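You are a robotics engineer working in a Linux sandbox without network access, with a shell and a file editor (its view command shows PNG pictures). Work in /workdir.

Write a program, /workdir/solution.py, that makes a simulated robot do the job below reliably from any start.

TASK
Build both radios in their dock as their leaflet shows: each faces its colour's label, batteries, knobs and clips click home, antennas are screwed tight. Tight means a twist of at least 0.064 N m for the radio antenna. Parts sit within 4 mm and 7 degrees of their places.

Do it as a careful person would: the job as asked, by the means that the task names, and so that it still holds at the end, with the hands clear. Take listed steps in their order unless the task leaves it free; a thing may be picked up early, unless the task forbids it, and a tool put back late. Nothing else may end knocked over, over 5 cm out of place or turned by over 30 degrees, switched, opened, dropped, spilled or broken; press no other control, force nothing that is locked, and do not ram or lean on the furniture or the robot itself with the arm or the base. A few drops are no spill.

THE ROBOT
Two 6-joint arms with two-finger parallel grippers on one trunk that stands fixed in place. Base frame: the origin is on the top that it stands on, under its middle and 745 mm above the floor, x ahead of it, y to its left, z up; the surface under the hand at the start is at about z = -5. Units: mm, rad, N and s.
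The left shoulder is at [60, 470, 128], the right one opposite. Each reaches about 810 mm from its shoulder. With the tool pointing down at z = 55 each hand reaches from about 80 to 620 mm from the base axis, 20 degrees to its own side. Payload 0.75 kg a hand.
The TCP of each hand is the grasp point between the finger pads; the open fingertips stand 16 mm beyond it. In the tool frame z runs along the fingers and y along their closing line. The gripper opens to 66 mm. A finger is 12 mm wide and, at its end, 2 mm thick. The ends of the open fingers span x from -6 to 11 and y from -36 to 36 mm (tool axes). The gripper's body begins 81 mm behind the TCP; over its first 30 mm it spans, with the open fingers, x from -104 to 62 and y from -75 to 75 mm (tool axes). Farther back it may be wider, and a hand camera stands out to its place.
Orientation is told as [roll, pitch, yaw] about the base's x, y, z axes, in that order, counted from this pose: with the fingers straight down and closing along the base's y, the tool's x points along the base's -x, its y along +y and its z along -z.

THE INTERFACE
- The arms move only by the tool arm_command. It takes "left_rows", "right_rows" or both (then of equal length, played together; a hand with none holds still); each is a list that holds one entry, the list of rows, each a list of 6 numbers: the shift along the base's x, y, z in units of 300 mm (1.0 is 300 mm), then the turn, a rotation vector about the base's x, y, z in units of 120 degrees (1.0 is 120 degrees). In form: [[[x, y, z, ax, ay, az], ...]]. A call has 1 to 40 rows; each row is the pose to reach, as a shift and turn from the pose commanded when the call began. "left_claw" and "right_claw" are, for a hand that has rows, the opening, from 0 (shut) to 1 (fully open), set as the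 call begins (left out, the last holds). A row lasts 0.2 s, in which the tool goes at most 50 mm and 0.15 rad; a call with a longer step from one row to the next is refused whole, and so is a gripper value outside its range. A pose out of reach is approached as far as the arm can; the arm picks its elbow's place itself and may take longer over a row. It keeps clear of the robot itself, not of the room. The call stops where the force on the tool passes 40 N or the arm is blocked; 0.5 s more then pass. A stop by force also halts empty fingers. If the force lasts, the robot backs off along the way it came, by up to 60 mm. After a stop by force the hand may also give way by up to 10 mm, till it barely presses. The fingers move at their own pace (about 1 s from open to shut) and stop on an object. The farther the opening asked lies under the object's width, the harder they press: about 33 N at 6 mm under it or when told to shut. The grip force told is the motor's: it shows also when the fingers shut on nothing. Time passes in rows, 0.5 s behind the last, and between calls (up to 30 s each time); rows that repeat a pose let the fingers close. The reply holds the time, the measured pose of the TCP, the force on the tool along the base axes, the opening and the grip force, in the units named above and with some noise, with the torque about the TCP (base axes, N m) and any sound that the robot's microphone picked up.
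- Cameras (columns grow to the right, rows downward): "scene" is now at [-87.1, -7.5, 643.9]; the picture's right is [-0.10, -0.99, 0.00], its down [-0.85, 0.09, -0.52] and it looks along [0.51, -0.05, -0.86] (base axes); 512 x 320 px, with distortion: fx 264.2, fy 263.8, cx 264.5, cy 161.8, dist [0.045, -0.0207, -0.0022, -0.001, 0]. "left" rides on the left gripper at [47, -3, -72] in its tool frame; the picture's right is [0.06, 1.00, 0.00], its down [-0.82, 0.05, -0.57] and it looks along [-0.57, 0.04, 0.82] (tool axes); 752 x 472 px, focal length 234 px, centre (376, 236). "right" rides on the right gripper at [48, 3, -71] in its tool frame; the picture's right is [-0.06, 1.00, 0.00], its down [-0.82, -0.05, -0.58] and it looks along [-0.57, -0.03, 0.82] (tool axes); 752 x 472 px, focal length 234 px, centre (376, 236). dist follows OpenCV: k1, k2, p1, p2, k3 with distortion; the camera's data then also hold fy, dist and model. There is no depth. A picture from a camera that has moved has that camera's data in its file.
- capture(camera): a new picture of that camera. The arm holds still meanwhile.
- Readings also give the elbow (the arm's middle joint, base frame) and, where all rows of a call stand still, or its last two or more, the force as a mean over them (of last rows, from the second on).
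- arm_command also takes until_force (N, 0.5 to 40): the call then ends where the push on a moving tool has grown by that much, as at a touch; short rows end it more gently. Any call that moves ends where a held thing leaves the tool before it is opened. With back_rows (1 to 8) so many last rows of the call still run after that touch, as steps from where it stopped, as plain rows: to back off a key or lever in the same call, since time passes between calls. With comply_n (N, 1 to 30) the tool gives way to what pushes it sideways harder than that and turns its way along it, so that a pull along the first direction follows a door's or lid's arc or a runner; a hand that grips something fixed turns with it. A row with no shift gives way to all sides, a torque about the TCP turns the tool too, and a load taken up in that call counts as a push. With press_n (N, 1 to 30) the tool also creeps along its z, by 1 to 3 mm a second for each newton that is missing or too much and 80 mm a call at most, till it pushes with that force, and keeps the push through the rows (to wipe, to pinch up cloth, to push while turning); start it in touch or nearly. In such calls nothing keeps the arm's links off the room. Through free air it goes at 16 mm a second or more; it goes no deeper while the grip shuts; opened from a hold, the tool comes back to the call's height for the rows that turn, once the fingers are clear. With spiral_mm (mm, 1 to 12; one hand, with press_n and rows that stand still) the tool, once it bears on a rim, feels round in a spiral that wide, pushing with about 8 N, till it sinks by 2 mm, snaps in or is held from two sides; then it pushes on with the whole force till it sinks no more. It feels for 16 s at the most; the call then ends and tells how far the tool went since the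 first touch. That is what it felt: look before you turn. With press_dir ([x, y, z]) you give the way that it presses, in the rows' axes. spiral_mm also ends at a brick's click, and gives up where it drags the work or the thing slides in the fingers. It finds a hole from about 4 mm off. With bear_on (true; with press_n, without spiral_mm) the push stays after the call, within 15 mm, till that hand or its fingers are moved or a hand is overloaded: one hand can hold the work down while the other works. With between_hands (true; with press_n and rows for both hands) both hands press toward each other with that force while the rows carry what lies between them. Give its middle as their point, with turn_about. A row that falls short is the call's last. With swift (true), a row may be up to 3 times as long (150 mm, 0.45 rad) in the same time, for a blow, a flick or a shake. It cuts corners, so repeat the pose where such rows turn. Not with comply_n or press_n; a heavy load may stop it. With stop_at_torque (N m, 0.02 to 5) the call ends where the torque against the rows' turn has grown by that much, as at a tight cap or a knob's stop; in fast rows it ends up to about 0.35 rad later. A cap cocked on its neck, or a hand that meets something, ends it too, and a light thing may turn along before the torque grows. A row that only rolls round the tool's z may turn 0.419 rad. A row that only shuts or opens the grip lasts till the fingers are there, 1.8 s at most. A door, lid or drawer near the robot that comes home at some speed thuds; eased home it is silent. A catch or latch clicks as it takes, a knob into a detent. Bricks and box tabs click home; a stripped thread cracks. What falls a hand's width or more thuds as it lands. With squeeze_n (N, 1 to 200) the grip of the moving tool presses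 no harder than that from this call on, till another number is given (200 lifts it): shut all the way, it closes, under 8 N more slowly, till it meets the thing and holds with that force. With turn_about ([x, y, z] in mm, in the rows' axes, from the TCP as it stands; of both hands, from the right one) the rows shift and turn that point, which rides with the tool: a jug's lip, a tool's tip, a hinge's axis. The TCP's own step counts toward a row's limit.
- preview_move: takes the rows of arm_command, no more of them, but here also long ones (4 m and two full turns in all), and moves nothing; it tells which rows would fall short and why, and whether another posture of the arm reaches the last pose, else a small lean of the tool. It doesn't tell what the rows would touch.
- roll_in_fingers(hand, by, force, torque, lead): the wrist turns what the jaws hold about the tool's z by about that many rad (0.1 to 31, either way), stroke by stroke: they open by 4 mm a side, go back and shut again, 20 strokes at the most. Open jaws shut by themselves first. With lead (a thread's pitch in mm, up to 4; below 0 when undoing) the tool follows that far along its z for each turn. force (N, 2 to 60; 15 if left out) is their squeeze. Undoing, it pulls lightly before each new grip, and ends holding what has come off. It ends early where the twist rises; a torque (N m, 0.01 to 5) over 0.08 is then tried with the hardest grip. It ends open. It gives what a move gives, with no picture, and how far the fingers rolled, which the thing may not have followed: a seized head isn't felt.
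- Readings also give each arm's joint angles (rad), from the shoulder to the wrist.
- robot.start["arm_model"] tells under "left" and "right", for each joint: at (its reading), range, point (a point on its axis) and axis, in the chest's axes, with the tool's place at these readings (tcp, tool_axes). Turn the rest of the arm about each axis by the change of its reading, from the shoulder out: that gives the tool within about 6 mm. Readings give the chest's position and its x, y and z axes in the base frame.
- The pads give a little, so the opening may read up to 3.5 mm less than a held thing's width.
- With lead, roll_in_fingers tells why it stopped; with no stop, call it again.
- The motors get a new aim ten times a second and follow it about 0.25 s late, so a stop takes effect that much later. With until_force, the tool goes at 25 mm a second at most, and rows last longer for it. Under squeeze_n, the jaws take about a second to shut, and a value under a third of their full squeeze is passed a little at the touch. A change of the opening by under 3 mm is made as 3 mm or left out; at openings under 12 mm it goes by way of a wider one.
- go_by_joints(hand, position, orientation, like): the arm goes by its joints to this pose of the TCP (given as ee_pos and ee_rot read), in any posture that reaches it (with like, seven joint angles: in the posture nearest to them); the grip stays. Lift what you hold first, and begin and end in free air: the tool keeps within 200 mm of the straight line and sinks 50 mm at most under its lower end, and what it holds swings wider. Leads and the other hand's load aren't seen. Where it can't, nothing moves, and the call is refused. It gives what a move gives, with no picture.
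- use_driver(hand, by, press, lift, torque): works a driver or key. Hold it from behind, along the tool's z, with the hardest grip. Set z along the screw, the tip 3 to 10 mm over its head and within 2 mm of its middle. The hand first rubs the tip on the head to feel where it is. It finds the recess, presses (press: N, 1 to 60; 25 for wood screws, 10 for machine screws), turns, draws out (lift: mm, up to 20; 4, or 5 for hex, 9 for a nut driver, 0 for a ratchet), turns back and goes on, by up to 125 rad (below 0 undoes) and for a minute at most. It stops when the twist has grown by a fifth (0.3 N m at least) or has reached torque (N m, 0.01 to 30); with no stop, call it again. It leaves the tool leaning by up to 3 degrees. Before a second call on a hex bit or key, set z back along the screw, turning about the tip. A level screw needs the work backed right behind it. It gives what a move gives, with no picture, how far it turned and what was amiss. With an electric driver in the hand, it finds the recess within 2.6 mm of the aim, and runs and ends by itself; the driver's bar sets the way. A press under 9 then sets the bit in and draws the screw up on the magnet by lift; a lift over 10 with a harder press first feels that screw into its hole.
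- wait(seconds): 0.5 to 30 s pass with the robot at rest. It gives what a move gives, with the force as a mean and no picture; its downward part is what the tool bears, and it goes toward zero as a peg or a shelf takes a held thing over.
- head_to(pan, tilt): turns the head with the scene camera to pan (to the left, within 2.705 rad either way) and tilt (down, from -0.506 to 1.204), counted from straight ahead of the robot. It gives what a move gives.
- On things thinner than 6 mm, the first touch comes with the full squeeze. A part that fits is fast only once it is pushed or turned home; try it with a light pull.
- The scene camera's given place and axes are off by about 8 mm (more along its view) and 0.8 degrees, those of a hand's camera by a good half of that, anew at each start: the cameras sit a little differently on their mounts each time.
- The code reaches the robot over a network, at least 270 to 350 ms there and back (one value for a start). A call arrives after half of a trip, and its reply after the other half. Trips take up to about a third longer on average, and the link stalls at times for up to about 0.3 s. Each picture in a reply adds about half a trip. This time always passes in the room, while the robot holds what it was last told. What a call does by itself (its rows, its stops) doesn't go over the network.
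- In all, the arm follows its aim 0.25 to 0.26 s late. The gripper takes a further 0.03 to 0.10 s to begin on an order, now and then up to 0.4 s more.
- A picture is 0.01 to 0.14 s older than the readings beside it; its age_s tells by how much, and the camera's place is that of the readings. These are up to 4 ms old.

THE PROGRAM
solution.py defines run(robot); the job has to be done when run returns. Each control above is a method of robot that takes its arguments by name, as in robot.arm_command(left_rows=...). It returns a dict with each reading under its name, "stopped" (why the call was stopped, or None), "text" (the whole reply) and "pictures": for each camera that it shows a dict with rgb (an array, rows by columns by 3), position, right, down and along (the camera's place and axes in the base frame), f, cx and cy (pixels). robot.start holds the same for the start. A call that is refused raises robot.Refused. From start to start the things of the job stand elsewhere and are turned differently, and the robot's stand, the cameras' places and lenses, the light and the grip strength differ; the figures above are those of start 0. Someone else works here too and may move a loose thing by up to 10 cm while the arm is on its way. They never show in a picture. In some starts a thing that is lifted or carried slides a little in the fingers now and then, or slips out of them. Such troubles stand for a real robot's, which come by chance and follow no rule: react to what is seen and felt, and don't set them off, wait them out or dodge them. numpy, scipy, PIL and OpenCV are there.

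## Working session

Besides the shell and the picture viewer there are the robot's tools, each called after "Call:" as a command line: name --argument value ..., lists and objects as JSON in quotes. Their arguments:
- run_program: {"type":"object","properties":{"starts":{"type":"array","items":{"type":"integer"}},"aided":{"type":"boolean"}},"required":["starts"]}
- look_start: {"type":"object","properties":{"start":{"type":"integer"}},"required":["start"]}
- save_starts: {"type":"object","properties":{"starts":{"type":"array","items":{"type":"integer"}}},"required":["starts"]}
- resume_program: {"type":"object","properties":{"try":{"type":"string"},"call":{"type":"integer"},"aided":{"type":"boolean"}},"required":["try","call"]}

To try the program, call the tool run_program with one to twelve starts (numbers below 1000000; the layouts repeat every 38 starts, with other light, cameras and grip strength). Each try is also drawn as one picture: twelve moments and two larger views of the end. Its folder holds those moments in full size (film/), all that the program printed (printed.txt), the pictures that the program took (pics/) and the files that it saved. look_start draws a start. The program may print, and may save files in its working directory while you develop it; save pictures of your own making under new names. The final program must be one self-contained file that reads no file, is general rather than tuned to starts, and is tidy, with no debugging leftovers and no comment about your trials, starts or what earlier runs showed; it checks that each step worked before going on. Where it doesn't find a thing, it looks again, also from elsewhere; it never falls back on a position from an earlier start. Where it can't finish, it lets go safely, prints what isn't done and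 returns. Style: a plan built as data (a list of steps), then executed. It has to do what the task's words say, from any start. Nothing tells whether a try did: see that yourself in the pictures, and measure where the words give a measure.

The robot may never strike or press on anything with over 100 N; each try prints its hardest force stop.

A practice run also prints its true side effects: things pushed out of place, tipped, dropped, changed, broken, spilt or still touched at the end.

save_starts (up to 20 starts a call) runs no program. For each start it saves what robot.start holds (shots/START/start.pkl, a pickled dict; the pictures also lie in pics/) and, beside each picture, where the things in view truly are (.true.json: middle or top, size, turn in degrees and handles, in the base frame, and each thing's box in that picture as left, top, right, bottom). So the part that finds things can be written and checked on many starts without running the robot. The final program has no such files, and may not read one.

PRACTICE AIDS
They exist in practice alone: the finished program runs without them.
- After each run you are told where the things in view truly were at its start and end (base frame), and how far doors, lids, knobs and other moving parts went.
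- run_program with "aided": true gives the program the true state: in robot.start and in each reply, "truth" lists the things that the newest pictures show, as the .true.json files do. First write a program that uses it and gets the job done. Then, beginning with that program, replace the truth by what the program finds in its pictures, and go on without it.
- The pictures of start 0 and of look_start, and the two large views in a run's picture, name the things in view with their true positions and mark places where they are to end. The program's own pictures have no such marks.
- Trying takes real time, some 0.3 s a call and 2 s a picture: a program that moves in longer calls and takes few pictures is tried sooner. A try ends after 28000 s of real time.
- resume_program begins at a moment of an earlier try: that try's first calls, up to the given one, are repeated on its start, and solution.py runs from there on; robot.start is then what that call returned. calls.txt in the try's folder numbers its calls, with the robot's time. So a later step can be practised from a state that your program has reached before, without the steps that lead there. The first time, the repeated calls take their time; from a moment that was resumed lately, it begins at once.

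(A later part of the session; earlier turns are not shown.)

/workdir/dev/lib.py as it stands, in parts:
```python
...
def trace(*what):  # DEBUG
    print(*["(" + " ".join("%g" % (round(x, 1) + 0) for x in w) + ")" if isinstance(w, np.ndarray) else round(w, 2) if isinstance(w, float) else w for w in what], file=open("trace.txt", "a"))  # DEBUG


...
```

Call:
run_program --starts '[9,10,11,12,14,17,18,19]' --aided true

```text
start 9: the program ran to its end; ended at 2814 s after 1108 calls; force stops 2, the hardest at 42 N; side effects: none; picture: runs/032_start9/film.png
truly, at the start (base frame, mm): yellow radio body middle [246.0, 202.0, 67.0], turned 141.0 degrees; blue radio body middle [301.0, -140.0, 67.0], turned -107.0 degrees; battery pack middle [193.0, 400.0, 15.0], turned 127.0 degrees; grey channel knob middle [356.0, -130.0, 15.0], turned -176.0 degrees; red volume knob middle [391.0, 21.0, 17.0], turned -64.0 degrees; belt clip middle [262.0, 298.0, 12.0], turned 93.0 degrees; radio antenna middle [320.0, 369.0, 51.0], turned -85.0 degrees; battery pack middle [233.0, -269.0, 16.0], turned 151.0 degrees; grey channel knob middle [399.0, -13.0, 15.0], turned 171.0 degrees; red volume knob middle [403.0, -234.0, 17.0], turned -65.0 degrees; belt clip middle [329.0, -293.0, 12.0], turned 20.0 degrees; radio antenna middle [376.0, -319.0, 51.0], turned -85.0 degrees; twin radio dock middle [279.0, 19.0, 29.0], turned -85.0 degrees; sauce pump leaflet middle [573.0, 269.0, 131.0], turned -85.0 degrees; white parts board middle [289.0, 20.0, 34.0], turned -85.0 degrees; radio leaflet middle [566.0, -192.0, 131.0], turned -90.0 degrees
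truly, at the end (base frame, mm): yellow radio body middle [275.0, 70.0, 87.0], turned -85.0 degrees; blue radio body middle [282.0, -31.0, 87.0], turned -85.0 degrees; battery pack middle [285.0, 70.0, 93.0], turned 95.0 degrees; grey channel knob middle [274.0, -33.0, 149.0], turned 117.0 degrees; red volume knob middle [391.0, 21.0, 17.0], turned -64.0 degrees; belt clip middle [263.0, 298.0, 12.0], turned 91.0 degrees; radio antenna middle [321.0, 369.0, 51.0], turned -85.0 degrees; battery pack middle [294.0, -30.0, 93.0], turned -85.0 degrees; grey channel knob middle [266.0, 68.0, 149.0], turned -100.0 degrees; red volume knob middle [404.0, -234.0, 17.0], turned -65.0 degrees; belt clip middle [329.0, -293.0, 12.0], turned 20.0 degrees; radio antenna middle [376.0, -319.0, 51.0], turned -85.0 degrees; twin radio dock middle [279.0, 19.0, 29.0], turned -85.0 degrees; white parts board middle [289.0, 20.0, 34.0], turned -85.0 degrees; radio leaflet middle [584.0, -196.0, 131.0], turned -93.0 degrees; sauce pump leaflet middle [573.0, 269.0, 131.0], turned -85.0 degrees

start 10: the program ran to its end; ended at 820 s after 261 calls; force stops 0; side effects: none; picture: runs/032_start10/film.png
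truly, at the start (base frame, mm): yellow radio body middle [245.0, 347.0, 64.0], turned -168.0 degrees; blue radio body middle [442.0, 55.0, 64.0], turned 27.0 degrees; battery pack middle [451.0, 237.0, 13.0], turned -86.0 degrees; grey channel knob middle [300.0, 426.0, 12.0], turned -147.0 degrees; red volume knob middle [323.0, 269.0, 13.0], turned 108.0 degrees; belt clip middle [235.0, 282.0, 8.0], turned 9.0 degrees; radio antenna middle [405.0, 385.0, 47.0], turned -93.0 degrees; battery pack middle [294.0, -313.0, 13.0], turned 155.0 degrees; grey channel knob middle [294.0, -105.0, 12.0], turned 155.0 degrees; red volume knob middle [341.0, -354.0, 2.0], turned 176.0 degrees; belt clip middle [205.0, -314.0, 2.0], turned -21.0 degrees; radio antenna middle [366.0, -303.0, 47.0], turned -93.0 degrees; radio leaflet middle [583.0, -240.0, 127.0], turned -89.0 degrees; sauce pump leaflet middle [642.0, 252.0, 127.0], turned -93.0 degrees
truly, at the end (base frame, mm): yellow radio body middle [319.0, 93.0, 84.0], turned -93.0 degrees; blue radio body middle [443.0, 55.0, 64.0], turned 27.0 degrees; battery pack middle [451.0, 237.0, 13.0], turned -86.0 degrees; grey channel knob middle [300.0, 426.0, 12.0], turned -152.0 degrees; red volume knob middle [324.0, 269.0, 13.0], turned 108.0 degrees; belt clip middle [235.0, 282.0, 8.0], turned 9.0 degrees; radio antenna middle [405.0, 385.0, 47.0], turned -93.0 degrees; battery pack middle [294.0, -313.0, 13.0], turned 155.0 degrees; grey channel knob middle [295.0, -105.0, 12.0], turned 153.0 degrees; red volume knob middle [341.0, -354.0, 2.0], turned 176.0 degrees; belt clip middle [205.0, -314.0, 2.0], turned -21.0 degrees; radio antenna middle [366.0, -303.0, 47.0], turned -93.0 degrees; twin radio dock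 middle [316.0, 44.0, 26.0], turned -93.0 degrees; white parts board middle [326.0, 44.0, 31.0], turned -93.0 degrees; radio leaflet middle [583.0, -240.0, 127.0], turned -89.0 degrees

start 11: the program ran to its end; ended at 1990 s after 792 calls; force stops 1, the hardest at 40 N; side effects: none; picture: runs/032_start11/film.png
truly, at the start (base frame, mm): yellow radio body middle [376.0, 114.0, 63.0], turned -153.0 degrees; blue radio body middle [254.0, -285.0, 63.0], turned 0.0 degrees; battery pack middle [447.0, 248.0, 12.0], turned -177.0 degrees; grey channel knob middle [353.0, 262.0, 11.0], turned -153.0 degrees; red volume knob middle [219.0, 162.0, 12.0], turned -74.0 degrees; belt clip middle [329.0, 197.0, 7.0], turned -91.0 degrees; radio antenna middle [395.0, 315.0, 46.0], turned -92.0 degrees; battery pack middle [333.0, -297.0, 12.0], turned 164.0 degrees; grey channel knob middle [236.0, -345.0, 11.0], turned 21.0 degrees; red volume knob middle [213.0, -4.0, 12.0], turned -114.0 degrees; belt clip middle [428.0, -117.0, 1.0], turned 88.0 degrees; radio antenna middle [375.0, -375.0, 46.0], turned -92.0 degrees; radio leaflet middle [605.0, -326.0, 126.0], turned -89.0 degrees; sauce pump leaflet middle [635.0, 188.0, 126.0], turned -92.0 degrees; twin radio dock middle [315.0, -28.0, 25.0], turned -92.0 degrees; white parts board middle [325.0, -29.0, 30.0], turned -92.0 degrees
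truly, at the end (base frame, mm): yellow radio body middle [317.0, 22.0, 83.0], turned -92.0 degrees; blue radio body middle [313.0, -79.0, 83.0], turned -92.0 degrees; battery pack middle [327.0, 22.0, 89.0], turned -92.0 degrees; grey channel knob middle [302.0, 23.0, 167.0], turned 8.0 degrees; red volume knob middle [219.0, 162.0, 12.0], turned -74.0 degrees; belt clip middle [329.0, 197.0, 7.0], turned -91.0 degrees; radio antenna middle [395.0, 315.0, 46.0], turned -92.0 degrees; battery pack middle [323.0, -80.0, 89.0], turned -92.0 degrees; grey channel knob middle [307.0, 22.0, 145.0], turned 60.0 degrees; red volume knob middle [213.0, -5.0, 12.0], turned -114.0 degrees; belt clip middle [428.0, -117.0, 1.0], turned 88.0 degrees; radio antenna middle [376.0, -375.0, 46.0], turned -92.0 degrees; twin radio dock middle [315.0, -28.0, 25.0], turned -92.0 degrees; white parts board middle [325.0, -29.0, 30.0], turned -92.0 degrees; radio leaflet middle [605.0, -326.0, 126.0], turned -89.0 degrees; sauce pump leaflet middle [635.0, 188.0, 126.0], turned -92.0 degrees
FAILED 5 there is no way to take the grey knob

start 12: the program ran to its end; ended at 2048 s after 810 calls; force stops 0; side effects: none; picture: runs/032_start12/film.png
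truly, at the start (base frame, mm): yellow radio body middle [288.0, 179.0, 61.0], turned 95.0 degrees; blue radio body middle [506.0, -74.0, 12.0], turned 127.0 degrees; battery pack middle [431.0, 116.0, 10.0], turned 69.0 degrees; grey channel knob middle [212.0, -153.0, 9.0], turned -61.0 degrees; red volume knob middle [231.0, 54.0, 10.0], turned 3.0 degrees; belt clip middle [417.0, 9.0, 5.0], turned 158.0 degrees; radio antenna middle [421.0, 294.0, 44.0], turned -96.0 degrees; battery pack middle [256.0, -290.0, 10.0], turned -20.0 degrees; grey channel knob middle [285.0, -329.0, 9.0], turned -9.0 degrees; red volume knob middle [232.0, -47.0, 10.0], turned 179.0 degrees; belt clip middle [328.0, -239.0, 5.0], turned -60.0 degrees; radio antenna middle [350.0, -393.0, 44.0], turned -96.0 degrees; twin radio dock middle [316.0, -42.0, 23.0], turned -96.0 degrees; white parts board middle [326.0, -43.0, 28.0], turned -96.0 degrees; sauce pump leaflet middle [661.0, 157.0, 125.0], turned -94.0 degrees; radio leaflet middle [585.0, -325.0, 125.0], turned -95.0 degrees
truly, at the end (base frame, mm): yellow radio body middle [320.0, 8.0, 81.0], turned -95.0 degrees; blue radio body middle [311.0, -93.0, 81.0], turned -96.0 degrees; battery pack middle [330.0, 7.0, 87.0], turned -95.0 degrees; grey channel knob middle [185.0, 133.0, -1.0], turned -148.0 degrees; red volume knob middle [231.0, 54.0, 10.0], turned 3.0 degrees; belt clip middle [417.0, 8.0, 5.0], turned 158.0 degrees; radio antenna middle [421.0, 294.0, 44.0], turned -96.0 degrees; battery pack middle [321.0, -94.0, 87.0], turned 83.0 degrees; grey channel knob middle [284.0, -329.0, 9.0], turned -12.0 degrees; red volume knob middle [232.0, -47.0, 10.0], turned 179.0 degrees; belt clip middle [328.0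, -239.0, 5.0], turned -60.0 degrees; radio antenna middle [350.0, -393.0, 44.0], turned -96.0 degrees; twin radio dock middle [316.0, -42.0, 23.0], turned -96.0 degrees; white parts board middle [326.0, -43.0, 28.0], turned -96.0 degrees; sauce pump leaflet middle [664.0, 158.0, 125.0], turned -93.0 degrees; radio leaflet middle [586.0, -328.0, 125.0], turned -96.0 degrees
FAILED 4 there is no way to take the grey knob

start 14: the program ran to its end; ended at 3365 s after 1240 calls; force stops 3, the hardest at 44 N; side effects: none; picture: runs/032_start14/film.png
truly, at the start (base frame, mm): yellow radio body middle [237.0, 472.0, 12.0], turned -163.0 degrees; blue radio body middle [91.0, -333.0, 20.0], turned -62.0 degrees; battery pack middle [185.0, 266.0, 9.0], turned -42.0 degrees; grey channel knob middle [194.0, 148.0, 9.0], turned -178.0 degrees; red volume knob middle [314.0, 170.0, 11.0], turned 127.0 degrees; belt clip middle [332.0, 310.0, 6.0], turned 129.0 degrees; radio antenna middle [377.0, 362.0, 45.0], turned -94.0 degrees; battery pack middle [179.0, -246.0, 10.0], turned -105.0 degrees; grey channel knob middle [164.0, 32.0, 4.0], turned 136.0 degrees; red volume knob middle [376.0, -41.0, 11.0], turned 110.0 degrees; belt clip middle [375.0, 10.0, 6.0], turned 24.0 degrees; radio antenna middle [332.0, -326.0, 45.0], turned -94.0 degrees; radio leaflet middle [564.0, -278.0, 125.0], turned -88.0 degrees; sauce pump leaflet middle [612.0, 227.0, 125.0], turned -94.0 degrees
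truly, at the end (base frame, mm): yellow radio body middle [287.0, 72.0, 81.0], turned -94.0 degrees; blue radio body middle [280.0, -29.0, 81.0], turned -94.0 degrees; battery pack middle [297.0, 72.0, 87.0], turned -93.0 degrees; grey channel knob middle [247.0, 88.0, 55.0], turned 82.0 degrees; red volume knob middle [315.0, 169.0, 11.0], turned 127.0 degrees; belt clip middle [332.0, 309.0, 6.0], turned 129.0 degrees; radio antenna middle [377.0, 362.0, 45.0], turned -94.0 degrees; battery pack middle [290.0, -30.0, 87.0], turned 86.0 degrees; grey channel knob middle [272.0, 110.0, 55.0], turned -110.0 degrees; red volume knob middle [377.0, -53.0, 11.0], turned 87.0 degrees; belt clip middle [400.0, -43.0, 0.0], turned 58.0 degrees; radio antenna middle [332.0, -327.0, 45.0], turned -94.0 degrees; twin radio dock middle [284.0, 22.0, 23.0], turned -94.0 degrees; white parts board middle [294.0, 21.0, 28.0], turned -94.0 degrees; radio leaflet middle [564.0, -278.0, 125.0], turned -88.0 degrees; sauce pump leaflet middle [612.0, 227.0, 125.0], turned -94.0 degrees
FAILED 4 the fingers did not get to the grey knob

start 17: the program ran to its end; ended at 1873 s after 666 calls; force stops 0; side effects: none; picture: runs/032_start17/film.png
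truly, at the start (base frame, mm): yellow radio body middle [347.0, -61.0, 68.0], turned -51.0 degrees; blue radio body middle [0.0, -98.0, 16.0], turned 92.0 degrees; battery pack middle [331.0, 238.0, 17.0], turned 89.0 degrees; grey channel knob middle [260.0, 159.0, 16.0], turned -160.0 degrees; red volume knob middle [143.0, 191.0, 18.0], turned -141.0 degrees; belt clip middle [120.0, 61.0, 8.0], turned 162.0 degrees; radio antenna middle [314.0, 358.0, 52.0], turned -91.0 degrees; battery pack middle [159.0, -330.0, 17.0], turned 169.0 degrees; grey channel knob middle [342.0, -137.0, 16.0], turned -81.0 degrees; red volume knob middle [140.0, -207.0, 18.0], turned 6.0 degrees; belt clip middle [251.0, -261.0, 22.0], turned -115.0 degrees; radio antenna middle [298.0, -332.0, 52.0], turned -91.0 degrees; twin radio dock middle [236.0, 15.0, 30.0], turned -91.0 degrees; sauce pump leaflet middle [555.0, 232.0, 132.0], turned -91.0 degrees; white parts board middle [246.0, 15.0, 35.0], turned -91.0 degrees; radio leaflet middle [512.0, -306.0, 132.0], turned -96.0 degrees
truly, at the end (base frame, mm): yellow radio body middle [237.0, 66.0, 88.0], turned -91.0 degrees; blue radio body middle [235.0, -34.0, 88.0], turned -91.0 degrees; battery pack middle [248.0, 66.0, 94.0], turned -91.0 degrees; grey channel knob middle [228.0, 65.0, 150.0], turned -71.0 degrees; red volume knob middle [143.0, 191.0, 18.0], turned -141.0 degrees; belt clip middle [120.0, 61.0, 8.0], turned 161.0 degrees; radio antenna middle [314.0, 358.0, 52.0], turned -91.0 degrees; battery pack middle [247.0, -35.0, 95.0], turned -91.0 degrees; grey channel knob middle [226.0, -35.0, 151.0], turned 133.0 degrees; red volume knob middle [140.0, -207.0, 18.0], turned 6.0 degrees; belt clip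 middle [251.0, -261.0, 22.0], turned -115.0 degrees; radio antenna middle [298.0, -332.0, 52.0], turned -91.0 degrees; twin radio dock middle [236.0, 15.0, 30.0], turned -91.0 degrees; white parts board middle [246.0, 15.0, 35.0], turned -91.0 degrees; sauce pump leaflet middle [555.0, 232.0, 132.0], turned -91.0 degrees

start 18: the program ran to its end; ended at 2712 s after 985 calls; force stops 1, the hardest at 40 N; side effects: none; picture: runs/032_start18/film.png
truly, at the start (base frame, mm): yellow radio body middle [320.0, 133.0, 60.0], turned 103.0 degrees; blue radio body middle [365.0, -367.0, 60.0], turned 15.0 degrees; battery pack middle [192.0, 333.0, 9.0], turned -52.0 degrees; grey channel knob middle [260.0, 251.0, 12.0], turned -32.0 degrees; red volume knob middle [96.0, 346.0, -2.0], turned -172.0 degrees; belt clip middle [120.0, 196.0, 5.0], turned 76.0 degrees; radio antenna middle [241.0, 320.0, 44.0], turned -76.0 degrees; battery pack middle [420.0, -108.0, 8.0], turned 118.0 degrees; grey channel knob middle [235.0, -302.0, 8.0], turned -41.0 degrees; red volume knob middle [359.0, -21.0, 10.0], turned 154.0 degrees; belt clip middle [449.0, -160.0, 5.0], turned -71.0 degrees; radio antenna middle [413.0, -348.0, 44.0], turned -76.0 degrees; twin radio dock middle [259.0, -32.0, 22.0], turned -76.0 degrees; white parts board middle [269.0, -29.0, 27.0], turned -76.0 degrees; sauce pump leaflet middle [507.0, 265.0, 124.0], turned -76.0 degrees; radio leaflet middle [610.0, -162.0, 124.0], turned -75.0 degrees
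truly, at the end (base frame, mm): yellow radio body middle [247.0, 16.0, 80.0], turned -76.0 degrees; blue radio body middle [271.0, -81.0, 80.0], turned -76.0 degrees; battery pack middle [281.0, -79.0, 87.0], turned -76.0 degrees; grey channel knob middle [260.0, 250.0, 12.0], turned -32.0 degrees; red volume knob middle [96.0, 346.0, -2.0], turned -172.0 degrees; belt clip middle [-21.0, 337.0, -5.0], turned 119.0 degrees; radio antenna middle [241.0, 320.0, 44.0], turned -76.0 degrees; battery pack middle [257.0, 18.0, 86.0], turned -76.0 degrees; grey channel knob middle [239.0, 13.0, 144.0], turned 166.0 degrees; red volume knob middle [359.0, -22.0, 10.0], turned 154.0 degrees; belt clip middle [458.0, -153.0, 5.0], turned -95.0 degrees; radio antenna middle [413.0, -348.0, 44.0], turned -79.0 degrees; radio leaflet middle [610.0, -162.0, 124.0], turned -75.0 degrees; twin radio dock middle [259.0, -32.0, 22.0], turned -76.0 degrees; white parts board middle [269.0, -29.0, 27.0], turned -76.0 degrees; sauce pump leaflet middle [507.0, 265.0, 124.0], turned -76.0 degrees
FAILED 4 there is no way to take the grey knob

start 19: the program ran to its end; ended at 2035 s after 770 calls; force stops 0; side effects: none; picture: runs/032_start19/film.png
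truly, at the start (base frame, mm): yellow radio body middle [377.0, 256.0, 61.0], turned -164.0 degrees; blue radio body middle [443.0, -116.0, 61.0], turned -124.0 degrees; battery pack middle [172.0, 25.0, 10.0], turned 110.0 degrees; grey channel knob middle [296.0, 111.0, 9.0], turned -70.0 degrees; red volume knob middle [214.0, -85.0, 11.0], turned 61.0 degrees; belt clip middle [418.0, 8.0, 6.0], turned -147.0 degrees; radio antenna middle [304.0, 325.0, 45.0], turned -80.0 degrees; battery pack middle [454.0, -190.0, 10.0], turned 179.0 degrees; grey channel knob middle [383.0, -57.0, 9.0], turned 63.0 degrees; belt clip middle [251.0, -325.0, 6.0], turned -175.0 degrees; radio antenna middle [424.0, -355.0, 45.0], turned -80.0 degrees; twin radio dock middle [295.0, -27.0, 23.0], turned -80.0 degrees; white parts board middle [305.0, -26.0, 28.0], turned -80.0 degrees; sauce pump leaflet middle [565.0, 249.0, 125.0], turned -80.0 degrees; radio leaflet middle [618.0, -237.0, 125.0], turned -81.0 degrees
truly, at the end (base frame, mm): yellow radio body middle [286.0, 23.0, 81.0], turned -80.0 degrees; blue radio body middle [303.0, -76.0, 81.0], turned -80.0 degrees; battery pack middle [296.0, 24.0, 87.0], turned -80.0 degrees; grey channel knob middle [277.0, 20.0, 144.0], turned -37.0 degrees; red volume knob middle [214.0, -85.0, 11.0], turned 61.0 degrees; belt clip middle [418.0, 8.0, 6.0], turned -147.0 degrees; radio antenna middle [304.0, 325.0, 45.0], turned -80.0 degrees; battery pack middle [313.0, -75.0, 88.0], turned -80.0 degrees; grey channel knob middle [294.0, -79.0, 144.0], turned 26.0 degrees; belt clip middle [251.0, -325.0, 6.0], turned -175.0 degrees; radio antenna middle [424.0, -355.0, 45.0], turned -80.0 degrees; twin radio dock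 middle [295.0, -27.0, 23.0], turned -80.0 degrees; white parts board middle [305.0, -26.0, 28.0], turned -80.0 degrees; radio leaflet middle [618.0, -237.0, 125.0], turned -81.0 degrees; sauce pump leaflet middle [565.0, 249.0, 125.0], turned -80.0 degrees
```

```bash
cd /workdir; cat > dev/rep2.sh <<'E'
#!/bin/sh
cd /workdir; for r in runs/$1*; do echo; echo "--- $r"; sed -n '/^== /,$p' $r/trace.txt | grep -E '^!!|^==.*(SKEW|SHOVE)|found|on dock|FAILED|DONE|saved|passed' | grep -v -E '^!! dropped|^! |^!! the .* arm was|DROP at' | sed -E 's/saved state([0-9]+).pkl at call ([0-9]+)/[\1@\2]/; s/\.[0-9]([ )])/\1/g; s/  +//; s/ hole [-0-9.]+//; s/stops so far.*passed its limit/FORCE/; s/\(the readings.*//' | awk '/lies \(/{printf "\n"} {printf "%s; ",$0}' | cut -c1-${W:-420}; done
E
sh dev/rep2.sh 032
```

```text
--- runs/032_start10

!! lies (-82 -13 101) 0; found yellow body (-296 -90 60) 0.62/0.68 tilt 1 err 0.9; found grey knob (-379 -37 8) 0.73/0.82 tilt 91 err 0.9; [100@85]; found yellow body (-295 -90 61) 0.78/0.97 tilt 1 err 2.0; 
!! lies (-50 1 79) 0; [200@111]; on dock 4197 0.54; FAILED no yellow body was found; 

--- runs/032_start11

!! lies (88 -5 101) 0; found blue body (258 -55 59) 0.57/0.69 tilt 0 err 1.2; 
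!! lies (56 -2 101) 1; [101@112]; found blue body (253 -40 30) 0.71/0.90 tilt 80 err 0.8; found battery (-280 124 9) 0.72/0.95 tilt 90 err 1.1; 
!! lies (172 11 8) 90; [203@269]; found battery (172 10 8) 0.88/1.00 tilt 90 err 0.2; found grey knob (-291 29 7) 0.82/0.88 tilt 87 err 0.6; !! the grey knob did not click home; found grey knob (318 -70 8) 0.81/0.91 tilt 90 err 1.0; !! no free way for the right arm; 
!! lies (-83 -76 7) 90; [304@436]; found grey knob (-84 -77 6) 0.86/0.97 tilt 90 err 1.4; found grey knob (-151 112 11) 0.72/0.99 tilt 3 err 1.1; found grey knob (-150 112 11) 0.84/1.00 tilt 2 err 0.8; 
!! lies (-83 -76 7) 90; [404@472]; found grey knob (-196 116 9) 0.79/0.93 tilt 90 err 1.8; found grey knob (-196 116 8) 0.83/0.94 tilt 93 err 1.4; !! the grey knob did not click home; found grey knob (-84 -77 6) 0.83/0.89 tilt 94 err 1.3; 
!! lies (-108 -87 7) 90; [504@596]; found grey knob (-108 -87 7) 0.87/0.96 tilt 92 err 0.7; on dock 250 0.71; found grey knob (61 -26 50) 0.71/0.82 tilt 89 err 172.2; !! the part is not in the fingers; [604@629]; on dock 250 0.58; found grey knob (84 -12 47) 0.58/0.61 tilt 95 err 211.1; == grey knob -1 right 23.79 (122 70 48) (0 -0 -0) lean [32, 32] (0, 0, 0) SHOVE; !! the grey knob is not where it was; [704@655]; fo
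!! lies (-49 -10 142) 0; [804@712]; found grey knob (-150 120 7) 0.71/0.95 tilt 91 err 1.2; found grey knob (-150 120 8) 0.76/0.96 tilt 91 err 1.1; [780 arm_command] stopped in row 5 (left hand): the force on the tool passed its limit at 40 N ; found grey knob (270 70 5) 0.68/0.68 tilt 92 err 355.8; !! there is no way to take the grey knob; !! there is no way to take the grey knob; !! there is no way to take the grey

--- runs/032_start12

!! lies (-82 -6 101) 1; found yellow body (-218 -52 59) 0.66/0.78 tilt 0 err 0.7; 
!! lies (-198 11 28) 90; [100@93]; found yellow body (-199 11 28) 0.68/0.88 tilt 90 err 0.5; found grey knob (-70 80 7) 0.69/0.77 tilt 89 err 257.5; 
!! lies (-70 -0 101) 1; [200@146]; found yellow body (-269 -70 29) 0.72/0.92 tilt 90 err 1.7; !! no free way for the left arm; 
!! lies (-104 -20 101) 1; found yellow body (-272 -30 59) 0.66/0.76 tilt 0 err 0.8; 
!! lies (-61 -2 101) 0; found yellow body (-273 -32 60) 0.60/0.63 tilt 1 err 0.6; 
!! lies (-112 -24 100) 2; found yellow body (-274 -33 60) 0.64/0.74 tilt 0 err 0.7; 
!! lies (-68 -4 101) 1; found yellow body (-274 -34 60) 0.64/0.77 tilt 0 err 0.6; 
!! lies (-231 8 20) 90; [300@309]; found yellow body (-232 8 19) 0.75/0.96 tilt 90 err 1.1; found blue body (11 193 10) 0.69/0.87 tilt 90 err 1.0; 
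!! lies (57 -44 101) 0; found blue body (59 -162 48) 0.63/0.76 tilt 0 err 1.0; 
!! lies (49 79 32) 131; [403@558]; found battery (49 79 32) 0.77/0.95 tilt 131 err 0.3; 
!! lies (-50 9 85) 1; [503@622]; found battery (-10 242 15) 0.74/0.98 tilt 90 err 0.7; == battery 1 right 16.41 (12 -137 -2) (0 -0 0) lean [38, 28] (48, 60, 1) SKEW [24. -0. -0.]; !! the battery is not where it was; [603@634]; found battery (-11 243 15) 0.80/0.99 tilt 90 err 0.9; == battery 1 right 16.61 (12 -137 -2) (0 -0 0) lean [36, 28] (48, 60, 1) SKEW [-24.0.  -0.]; !! the part is not in the fingers; [703@658]; 
!! lies (-160 -148 -2) 90; [804@785]; found grey knob (-161 -149 -2) 0.81/0.89 tilt 90 err 0.9; on dock 255 0.55; found grey knob (59 19 49) 0.55/0.80 tilt 91 err 117.3; !! there is no way to take the grey knob; !! there is no way to take the grey knob; !! there is no way to take the grey knob; !! there is no way to take the grey knob; !! there is no way to take the grey knob; !! there is no way to take the grey knob

--- runs/032_start14

!! lies (-95 -0 100) 0; found yellow body (-225 -31 59) 0.63/0.73 tilt 0 err 1.1; 
!! lies (-190 -17 27) 90; [100@129]; found yellow body (-190 -16 28) 0.75/0.96 tilt 90 err 0.7; [143 arm_command] stopped in row 5 (left hand): the force on the tool passed its limit at 40 N ; !! the yellow body is not where it was; [200@148]; found yellow body (-192 -10 28) 0.61/0.81 tilt 90 err 0.5; found yellow body (-192 -10 28) 0.64/0.79 tilt 90 err 0.3; 
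!! lies (-65 -3 100) 1; found yellow body (-147 -44 59) 0.59/0.70 tilt 0 err 1.4; 
!! lies (-77 -14 100) 0; [235 arm_command] stopped in row 4 (left hand): the force on the tool passed its limit at 44 N ; found yellow body (-198 -2 28) 0.69/0.90 tilt 90 err 1.2; 
!! lies (-200 -11 27) 90; [300@315]; found yellow body (-201 -11 28) 0.70/0.90 tilt 90 err 1.4; 
!! lies (-75 -10 100) 1; found yellow body (-149 -50 59) 0.56/0.67 tilt 0 err 0.9; 
!! lies (-97 -22 101) 1; found yellow body (-147 -50 59) 0.62/0.77 tilt 0 err 0.5; == blue body 1 right 8.33 (300 9 -1) (0 0 1) lean [61, 32] (22, 34, 1) SKEW [12.0.  0.]; 
!! lies (84 -0 101) 1; found blue body (300 8 59) 0.56/0.64 tilt 1 err 1.2; 
!! lies (96 1 100) 0; found blue body (301 8 59) 0.51/0.69 tilt 1 err 0.2; 
!! lies (-50 9 85) 1; [403@591]; found battery (70 141 6) 0.80/1.00 tilt 93 err 1.5; found grey knob (-119 -98 7) 0.80/0.86 tilt 93 err 1.0; 
!! lies (-110 -43 10) 0; [504@718]; found grey knob (-112 -42 10) 0.74/0.91 tilt 2 err 1.2; found grey knob (-112 -42 10) 0.71/0.91 tilt 2 err 1.4; 
!! lies (-62 -41 52) 0; [604@769]; on dock 258 0.68; found grey knob (84 13 49) 0.68/0.76 tilt 88 err 157.1; !! the grey knob lies the other way round; !! the grey knob is not where it was; [704@799]; found grey knob (24 78 6) 0.68/0.79 tilt 88 err 155.4; found grey knob (-2 -120 0) 0.78/0.79 tilt 55 err 2.0; 
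!! lies (-86 -18 52) 0; [804@864]; on dock 258 0.46; found grey knob (-536 -158 -4) 0.67/0.77 tilt 92 err 475.1; found grey knob (-536 -158 -5) 0.73/0.79 tilt 90 err 474.9; == grey knob -1 left 53 (-467 -131 -5) (1 0 0) lean [32, 32] (0, 0, 0) SHOVE; !! the grey knob is not where it was; [904@1031]; found grey knob (-23 81 11) 0.74/0.70 tilt 4 err 124.6; found grey knob (-18 80 8) 0.74/0.63 tilt 89 err 127.9; == grey

--- runs/032_start17
!! no free way for the right arm; !! no free way for the right arm; !! no free way for the right arm; 
!! lies (60 -13 100) 1; found blue body (140 -68 58) 0.57/0.75 tilt 1 err 0.7; [102@163]; found battery (-201 88 39) 0.81/0.99 tilt 0 err 0.8; 
!! lies (-80 77 33) 130; [202@189]; found battery (-79 77 33) 0.80/0.98 tilt 130 err 0.6; == battery 1 right 10.66 (200 -69 7) (0 1 0) lean [1, 0] (48, 60, 2) SKEW [ 0.0. 18.]; !! the part is not in the fingers; [303@268]; found battery (345 -68 8) 0.84/0.98 tilt 89 err 1.0; == battery 1 right 10.74 (200 -69 7) (0 1 0) lean [1, 0] (48, 60, 2) SKEW [ 0.0. 18.]; !! no free way for the right arm; == battery 1 right 13.5
!! lies (-50 -9 140) 0; [405@448]; found grey knob (208 75 7) 0.85/1.00 tilt 89 err 1.5; found grey knob (208 75 8) 0.88/0.98 tilt 89 err 1.7; 
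!! lies (49 -8 141) 0; [505@511]; on dock 243 0.13; FAILED no grey knob was found; 

--- runs/032_start18

!! lies (-92 25 100) 0; [100@70]; found yellow body (-137 159 18) 0.77/0.90 tilt 95 err 2.0; !! the yellow body is not where it was; [200@119]; found yellow body (-142 -19 60) 0.71/0.91 tilt 0 err 2.2; 
!! lies (-91 -7 100) 0; [145 arm_command] stopped in row 6 (left hand): the force on the tool passed its limit at 40 N ; [300@149]; found yellow body (-193 -25 28) 0.68/0.87 tilt 90 err 1.1; == yellow body -1 left 6.48 (-123 7 28) (-1 -0 0) lean [18, 18] (0, 0, 0) SHOVE; found yellow body (-193 -16 28) 0.52/0.69 tilt 89 err 1.1; 
!! lies (-63 0 100) 1; found yellow body (-176 -10 59) 0.60/0.74 tilt 1 err 0.6; 
!! lies (30 0 83) 37; [401@255]; found blue body (30 0 84) 0.64/0.82 tilt 37 err 1.2; found blue body (30 0 84) 0.70/0.75 tilt 37 err 0.9; 
!! lies (200 -4 27) 90; [501@304]; found blue body (200 -4 29) 0.61/0.80 tilt 90 err 1.7; found blue body (200 -4 29) 0.63/0.77 tilt 90 err 1.7; !! no free way for the left arm; found battery (-371 24 9) 0.87/1.00 tilt 90 err 1.8; found antenna (345 70 43) 0.82/0.92 tilt 0 err 0.9; !! no free way for the left arm; == battery 1 left 13 (20 -165 -10) (0 0 1) lean [38, 55] (48, 60, 1) SKEW [ 12.-0. -18.]; 
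!! lies (-48 10 84) 0; [603@502]; found battery (100 172 2) 0.48/0.71 tilt 96 err 8.4; found battery (95 166 3) 0.73/0.91 tilt 85 err 0.2; found grey knob (255 -91 8) 0.86/0.89 tilt 94 err 1.0; 
!! lies (-10 -86 7) 90; [704@622]; found grey knob (-10 -86 7) 0.70/0.78 tilt 88 err 0.7; on dock 254 0.56; found grey knob (-10 -86 6) 0.82/0.95 tilt 89 err 1.2; 
!! lies (75 -206 -2) 90; [804@704]; found grey knob (155 179 0) 0.68/0.60 tilt 86 err 313.5; on dock 254 0.66; found grey knob (46 -26 50) 0.66/0.86 tilt 88 err 163.4; !! the grey knob lies the other way round; !! the grey knob is not where it was; [904@731]; on dock 254 0.66; found grey knob (74 -207 -2) 0.75/0.84 tilt 90 err 1.8; found grey knob (-430 -151 -1) 0.68/0.66 tilt 88 err 273.0; found grey knob (74 -207 -
!! lies (-48 -8 142) 0; [1004@843]; on dock 254 0.67; found grey knob (61 -26 49) 0.67/0.85 tilt 94 err 144.9; == grey knob -1 right 15 (75 -26 50) (1 0 -0) lean [30, 30] (0, 0, 0) SHOVE; !! the grey knob lies the other way round; == grey knob -1 right 18.43 (97 -24 48) (-1 -0 0) lean [54, 54] (0, 0, 0) SHOVE; !! the grey knob is not where it was; [1104@872]; found grey knob (186 152 -0) 0.67/0.65 tilt 53 err 318.4; 

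--- runs/032_start19

!! lies (-76 17 100) 0; found yellow body (-264 129 61) 0.58/0.73 tilt 0 err 2.3; 
!! lies (56 33 101) 0; found blue body (110 148 57) 0.72/0.92 tilt 16 err 1.6; 
!! lies (51 11 100) 1; found blue body (111 147 57) 0.59/0.73 tilt 17 err 1.3; 
!! lies (-72 40 80) 0; [102@266]; found battery (-72 40 81) 0.61/0.88 tilt 0 err 1.2; found battery (-72 40 81) 0.65/0.89 tilt 0 err 1.1; 
!! lies (-73 41 80) 0; [202@299]; on dock 2565 0.61; found battery (-73 41 81) 0.61/0.89 tilt 0 err 1.2; found grey knob (-136 24 7) 0.84/0.93 tilt 89 err 1.0; 
!! lies (44 81 6) 90; [304@444]; found grey knob (-37 -209 -3) 0.71/0.74 tilt 88 err 1.6; found grey knob (-37 -209 -3) 0.72/0.76 tilt 86 err 1.5; found grey knob (44 81 8) 0.87/0.96 tilt 88 err 1.7; 
!! lies (-49 -9 141) 0; [405@545]; found grey knob (69 -93 1) 0.66/0.87 tilt 55 err 5.9; found grey knob (70 -94 6) 0.66/0.92 tilt 88 err 1.3; found grey knob (70 -94 6) 0.69/0.90 tilt 90 err 0.9; !! the grey knob is not where it was; [505@650]; found grey knob (70 -97 2) 0.73/0.83 tilt 57 err 6.2; found grey knob (70 -94 6) 0.73/0.86 tilt 91 err 0.8; 
!! lies (-49 -9 141) 0; [605@701]; found grey knob (76 -204 -3) 0.81/0.90 tilt 94 err 1.2; found grey knob (76 -204 -3) 0.83/0.92 tilt 90 err 1.3; DONE; 

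--- runs/032_start9

!! lies (-72 1 100) 1; found yellow body (-185 -19 59) 0.60/0.72 tilt 0 err 1.4; found blue body (159 9 59) 0.73/0.92 tilt 1 err 1.4; 
!! lies (37 1 84) 29; [101@124]; on dock 3503 -0.0; found blue body (30 0 84) 0.67/0.87 tilt 36 err 1.6; 
!! lies (29 1 84) 35; [204 arm_command] stopped in row 6 (left hand): the force on the tool passed its limit at 42 N ; found blue body (32 0 75) 0.68/0.86 tilt 58 err 1.1; 
!! lies (87 -14 100) 0; [386 arm_command] stopped in row 6 (right hand): the force on the tool passed its limit at 40 N ; [201@390]; found blue body (188 3 28) 0.66/0.91 tilt 89 err 1.6; !! the battery is not where it was; [302@466]; found battery (-225 22 9) 0.80/0.97 tilt 90 err 2.3; 
!! lies (-108 148 4) 100; [402@510]; found battery (-108 148 5) 0.79/0.99 tilt 100 err 1.1; 
!! lies (-51 10 84) 0; [503@618]; found battery (114 151 5) 0.69/0.90 tilt 86 err 0.9; found battery (114 151 5) 0.72/0.89 tilt 86 err 1.3; [603@645]; found battery (119 145 6) 0.72/0.88 tilt 85 err 2.0; 
!! lies (-51 10 84) 0; [703@697]; found battery (165 159 -0) 0.69/0.83 tilt 90 err 2.1; found battery (165 159 -0) 0.68/0.83 tilt 90 err 2.2; == battery 1 right 44.83 (101 163 -0) (1 -0 0) lean [14, 14] (0, 0, 0) SHOVE; !! the battery is not where it was; [803@715]; found battery (165 159 -0) 0.68/0.79 tilt 90 err 2.1; found battery (165 159 -0) 0.66/0.81 tilt 90 err 2.0; == battery 1 right 44 (101 163 -0) (1 -0 0) l
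!! lies (-49 -8 140) 0; [1005@1030]; found grey knob (106 -77 6) 0.78/0.87 tilt 94 err 1.0; found grey knob (105 -78 7) 0.75/0.88 tilt 91 err 1.5; DONE; 
```

```bash
cd /workdir && for s in 11 12 17 18; do grep -h -B5 '^! no free way' runs/032_start$s/trace.txt | grep -E '^==|gripped|^! |confirm' | cut -c1-130; echo; done | head -50; echo SKEW; grep -h -A6 SKEW runs/032_*/trace.txt | grep -E 'SKEW|gripped|moved|^! ' | cut -c1-140
```

```text
== grey knob -1 right 4.58 (252.8 -59.4 7.3) (-0.3 -1 0) lean [15, 0] (22, 34, 2.5) 
! no free way for the right arm

== yellow body -1 left 2.42 (-275.2 -50.1 -1.1) (0 0 1) lean [52, 38] (22, 34, 0.0) 
! no free way for the left arm

== blue body 1 right 3.09 (175.2 -69.8 -1.1) (0 0 1) lean [51, 45] (56, 66.0, 1.0) 
! no free way for the right arm
== blue body 1 right 2.92 (175.2 -69.8 -1.1) (0 0 1) lean [44, 52] (56, 66.0, 1.0) 
! no free way for the right arm
== blue body 1 right 7.37 (175.2 -69.8 -1.1) (0 0 1) lean [21, 75] (56, 66.0, 1.0) 
! no free way for the right arm
! the part is not in the fingers
== battery 1 right 10.74 (200 -69 7.4) (0 1 0) lean [1, 0] (48, 60, 2.5) SKEW [ 0.  0. 18.]
! no free way for the right arm
  confirm 0.92 32.19 
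== battery 1 right 14.7 (200 -69 7.4) (0 1 0) lean [0, 0] (48, 60, 2.5) 
! no free way for the right arm

== battery -1 left 6.12 (-258.8 9.5 7.4) (0.9 -0.5 0) lean [1, 0] (48, 54, 3.0) 
  confirm 0.9 212.86 
  gripped 47.4 (0.6 0 -0.7 -0.2 0 0)
! no free way for the left arm
== battery 1 left 15.35 (-155.5 -16.2 7.4) (-0.5 -0.9 0) lean [1, 0] (48, 54, 3.0) 
! no free way for the left arm

SKEW
== battery 1 right 16.41 (12.4 -137.4 -2.6) (0.7 -0.7 0) lean [38, 28] (48, 60, 1.5) SKEW [24. -0. -0.]
! the battery is not where it was
== battery 1 right 16.61 (12.4 -137.4 -2.6) (0.7 -0.7 0) lean [36, 28] (48, 60, 1.5) SKEW [-24.   0.  -0.]
  gripped 50.5 (1.5 0 -0.8 11.7 0.4 0)
! the part is not in the fingers
== battery 1 right 15.46 (12.4 -137.4 -2.6) (0.7 -0.7 0) lean [46, 12] (48, 54, 3.0) SKEW [-12.   0.   0.]
  gripped 49.2 (0.4 0 -1.1 6 0.7 0)
  #683 battery 0.80 moved (0.8 0.2 -1 1.5 1.4 -1.1) true (10.8 -133.3 59.1) err (-0.8 -0.2 -1.4) tilt 90/89
== blue body 1 right 8.33 (300 9.8 -1.1) (0 0 1) lean [61, 32] (22, 34, 1.0) SKEW [12.  0.  0.]
  gripped 21.7 (-0.1 0 0.5 -6.1 0.2 0)
  #433 blue body 0.65 moved (0 0.3 -0.3 1.1 0.3 0.2) true (304.8 10.1 32.5) err (-1 0.9 1.5) tilt 4/1
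== battery 1 right 10.66 (200 -69 7.4) (0 1 0) lean [1, 0] (48, 60, 2.5) SKEW [ 0.  0. 18.]
  gripped 51.8 (1.4 0 0.2 -0.1 0.6 0)
! the part is not in the fingers
== battery 1 right 10.74 (200 -69 7.4) (0 1 0) lean [1, 0] (48, 60, 2.5) SKEW [ 0.  0. 18.]
! no free way for the right arm
== battery 1 left 13.5 (20.1 -165.1 -10.6) (0 0 1) lean [38, 55] (48, 60, 1.5) SKEW [ 12.  -0. -18.]
  gripped 49.3 (0.1 0 -0.6 -5.6 0.1 0)
  #479 battery 0.87 moved (2.7 0.5 2.4 -0.5 -0.1 2.8) true (14.5 -156 20.5) err (0.1 -0.7 -0.8) tilt 2/3
== battery 1 left 13.59 (-214.9 27.7 7.4) (-0.3 -1 0) lean [30, 30] (48, 60, 2.5) SKEW [-12.   0. -18.]
  gripped 50.7 (1.2 0 0.6 6.1 0.1 0)
! the part is not in the fingers
== battery 1 left 13.33 (-214.9 27.7 7.4) (-0.3 -1 0) lean [30, 30] (48, 60, 2.5) SKEW [-12.   0. -18.]
  gripped 49.9 (2.3 0 0.2 6.2 0.4 0)
  #848 battery 0.20 moved (-0.6 0 -1.2 0 -0.2 0) true (-219.1 27 56.8) err (5.1 1.9 2.5) tilt 90/89
```

```bash
cd /workdir && grep -h -B5 'arm_command.*passed its limit' runs/032_*/trace.txt | cut -c1-135
```

```text
  #771 yellow body 0.92 true (-49.8 0 20.5) err (0.1 -0.5 -0.5) tilt 0/0
  #773 grey knob 0.71 moved (0 0 0 0 0 0) true (-47.4 -9.3 153.5) err (-0.6 -0.9 -1.3) tilt 1/2
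  #773 yellow body 0.92 true (-49.6 -0.1 20.5) err (0 -0.5 -0.5) tilt 0/0
  [777 arm_command] heard: snap
trim 5 (-0.8 0.6 -4.9) (-0.4 0.5 0.1)
  [780 arm_command] stopped in row 5 (left hand): the force on the tool passed its limit at 40 N (the readings are from after the stop)
--
saved state100.pkl at call 129
  found yellow body (-190.9 -16.9 28.1) 0.75/0.96 tilt 90 err 0.7
== yellow body -1 left 2.13 (-174.8 -29.9 -1.1) (0 0 1) lean [38, 52] (22, 34, 0.5) 
  #142 yellow body 0.90 true (-131.7 -18 27.6) err (-0.2 0.3 0.8) tilt 90/90
  confirm 0.72 126.69 
  [143 arm_command] stopped in row 5 (left hand): the force on the tool passed its limit at 40 N (the readings are from after the stop)
--
!! DROP at (-82.9 -13.7 64.2)
!! lies (-77.6 -14.7 100.5) 0
! dropped
  #229 yellow body 0.23 moved (-0.3 0.4 12.3 -0.7 -1 -0.5) true (-137.6 -33.4 34.6) err (-11.7 4.2 6.4) tilt 13/4
trim 4 (-0.3 1 2.6) (0.8 -0.2 -0.2)
  [235 arm_command] stopped in row 4 (left hand): the force on the tool passed its limit at 44 N (the readings are from after the stop)
--
     rejected grey knob (69.2 101.1 7) 0.61/0.65 tilt 90 hole 0.00 err 199.8
     rejected grey knob (76.9 140.2 0.8) 0.64/0.67 tilt 53 hole -0.15 err 233.4
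== grey knob -1 right 17.53 (130.9 156 -3.6) (-0.9 0.4 0) lean [8, 8] (0, 0, 0) SHOVE
  #1210 grey knob 0.59 true (-76.6 -23.2 52.1) err (159.8 161.6 -55.7) tilt 0/88
  confirm 0.59 17.8 -0.12
  [1219 arm_command] stopped in row 3 (right hand): the force on the tool passed its limit at 40 N (the readings are from after the sto
--
  gripped 21.4 (-0.6 0 -0.7 0 -0.2 0)
!! DROP at (-92.1 -9.2 68.4)
!! lies (-91.3 -7.7 100.5) 0
! dropped
  #144 yellow body 0.68 moved (-1 -0.3 22 0.8 -3.3 -0.1) true (-120.6 -17.7 39) err (-1.8 -1.3 1.9) tilt 9/7
  [145 arm_command] stopped in row 6 (left hand): the force on the tool passed its limit at 40 N (the readings are from after the stop)
--
!! DROP at (64.1 0.8 75.8)
!! lies (29.5 1.4 84.5) 35
! dropped
  #196 blue body 0.44 moved (-5.2 0 5.9 -0.8 -10.8 0.1) true (58.9 0.6 30.7) err (-3 -0.9 31.4) tilt 38/27
trim 5 (1.1 -0.5 -2.9) (-0.9 0.3 -0.7)
  [204 arm_command] stopped in row 6 (left hand): the force on the tool passed its limit at 42 N (the readings are from after the stop)
--
  gripped 21.4 (0.4 0 -1.5 0.2 -0.1 0)
!! DROP at (88.1 -15.5 67.8)
!! lies (87.4 -14.4 100.5) 0
! dropped
  #385 blue body 0.44 moved (-0.4 -0.1 4.6 -1.1 -8.7 -1.2) true (130.4 -33.7 36.5) err (3.9 -0.4 20.8) tilt 11/11
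  [386 arm_command] stopped in row 6 (right hand): the force on the tool passed its limit at 40 N (the readings are from after the stop
```

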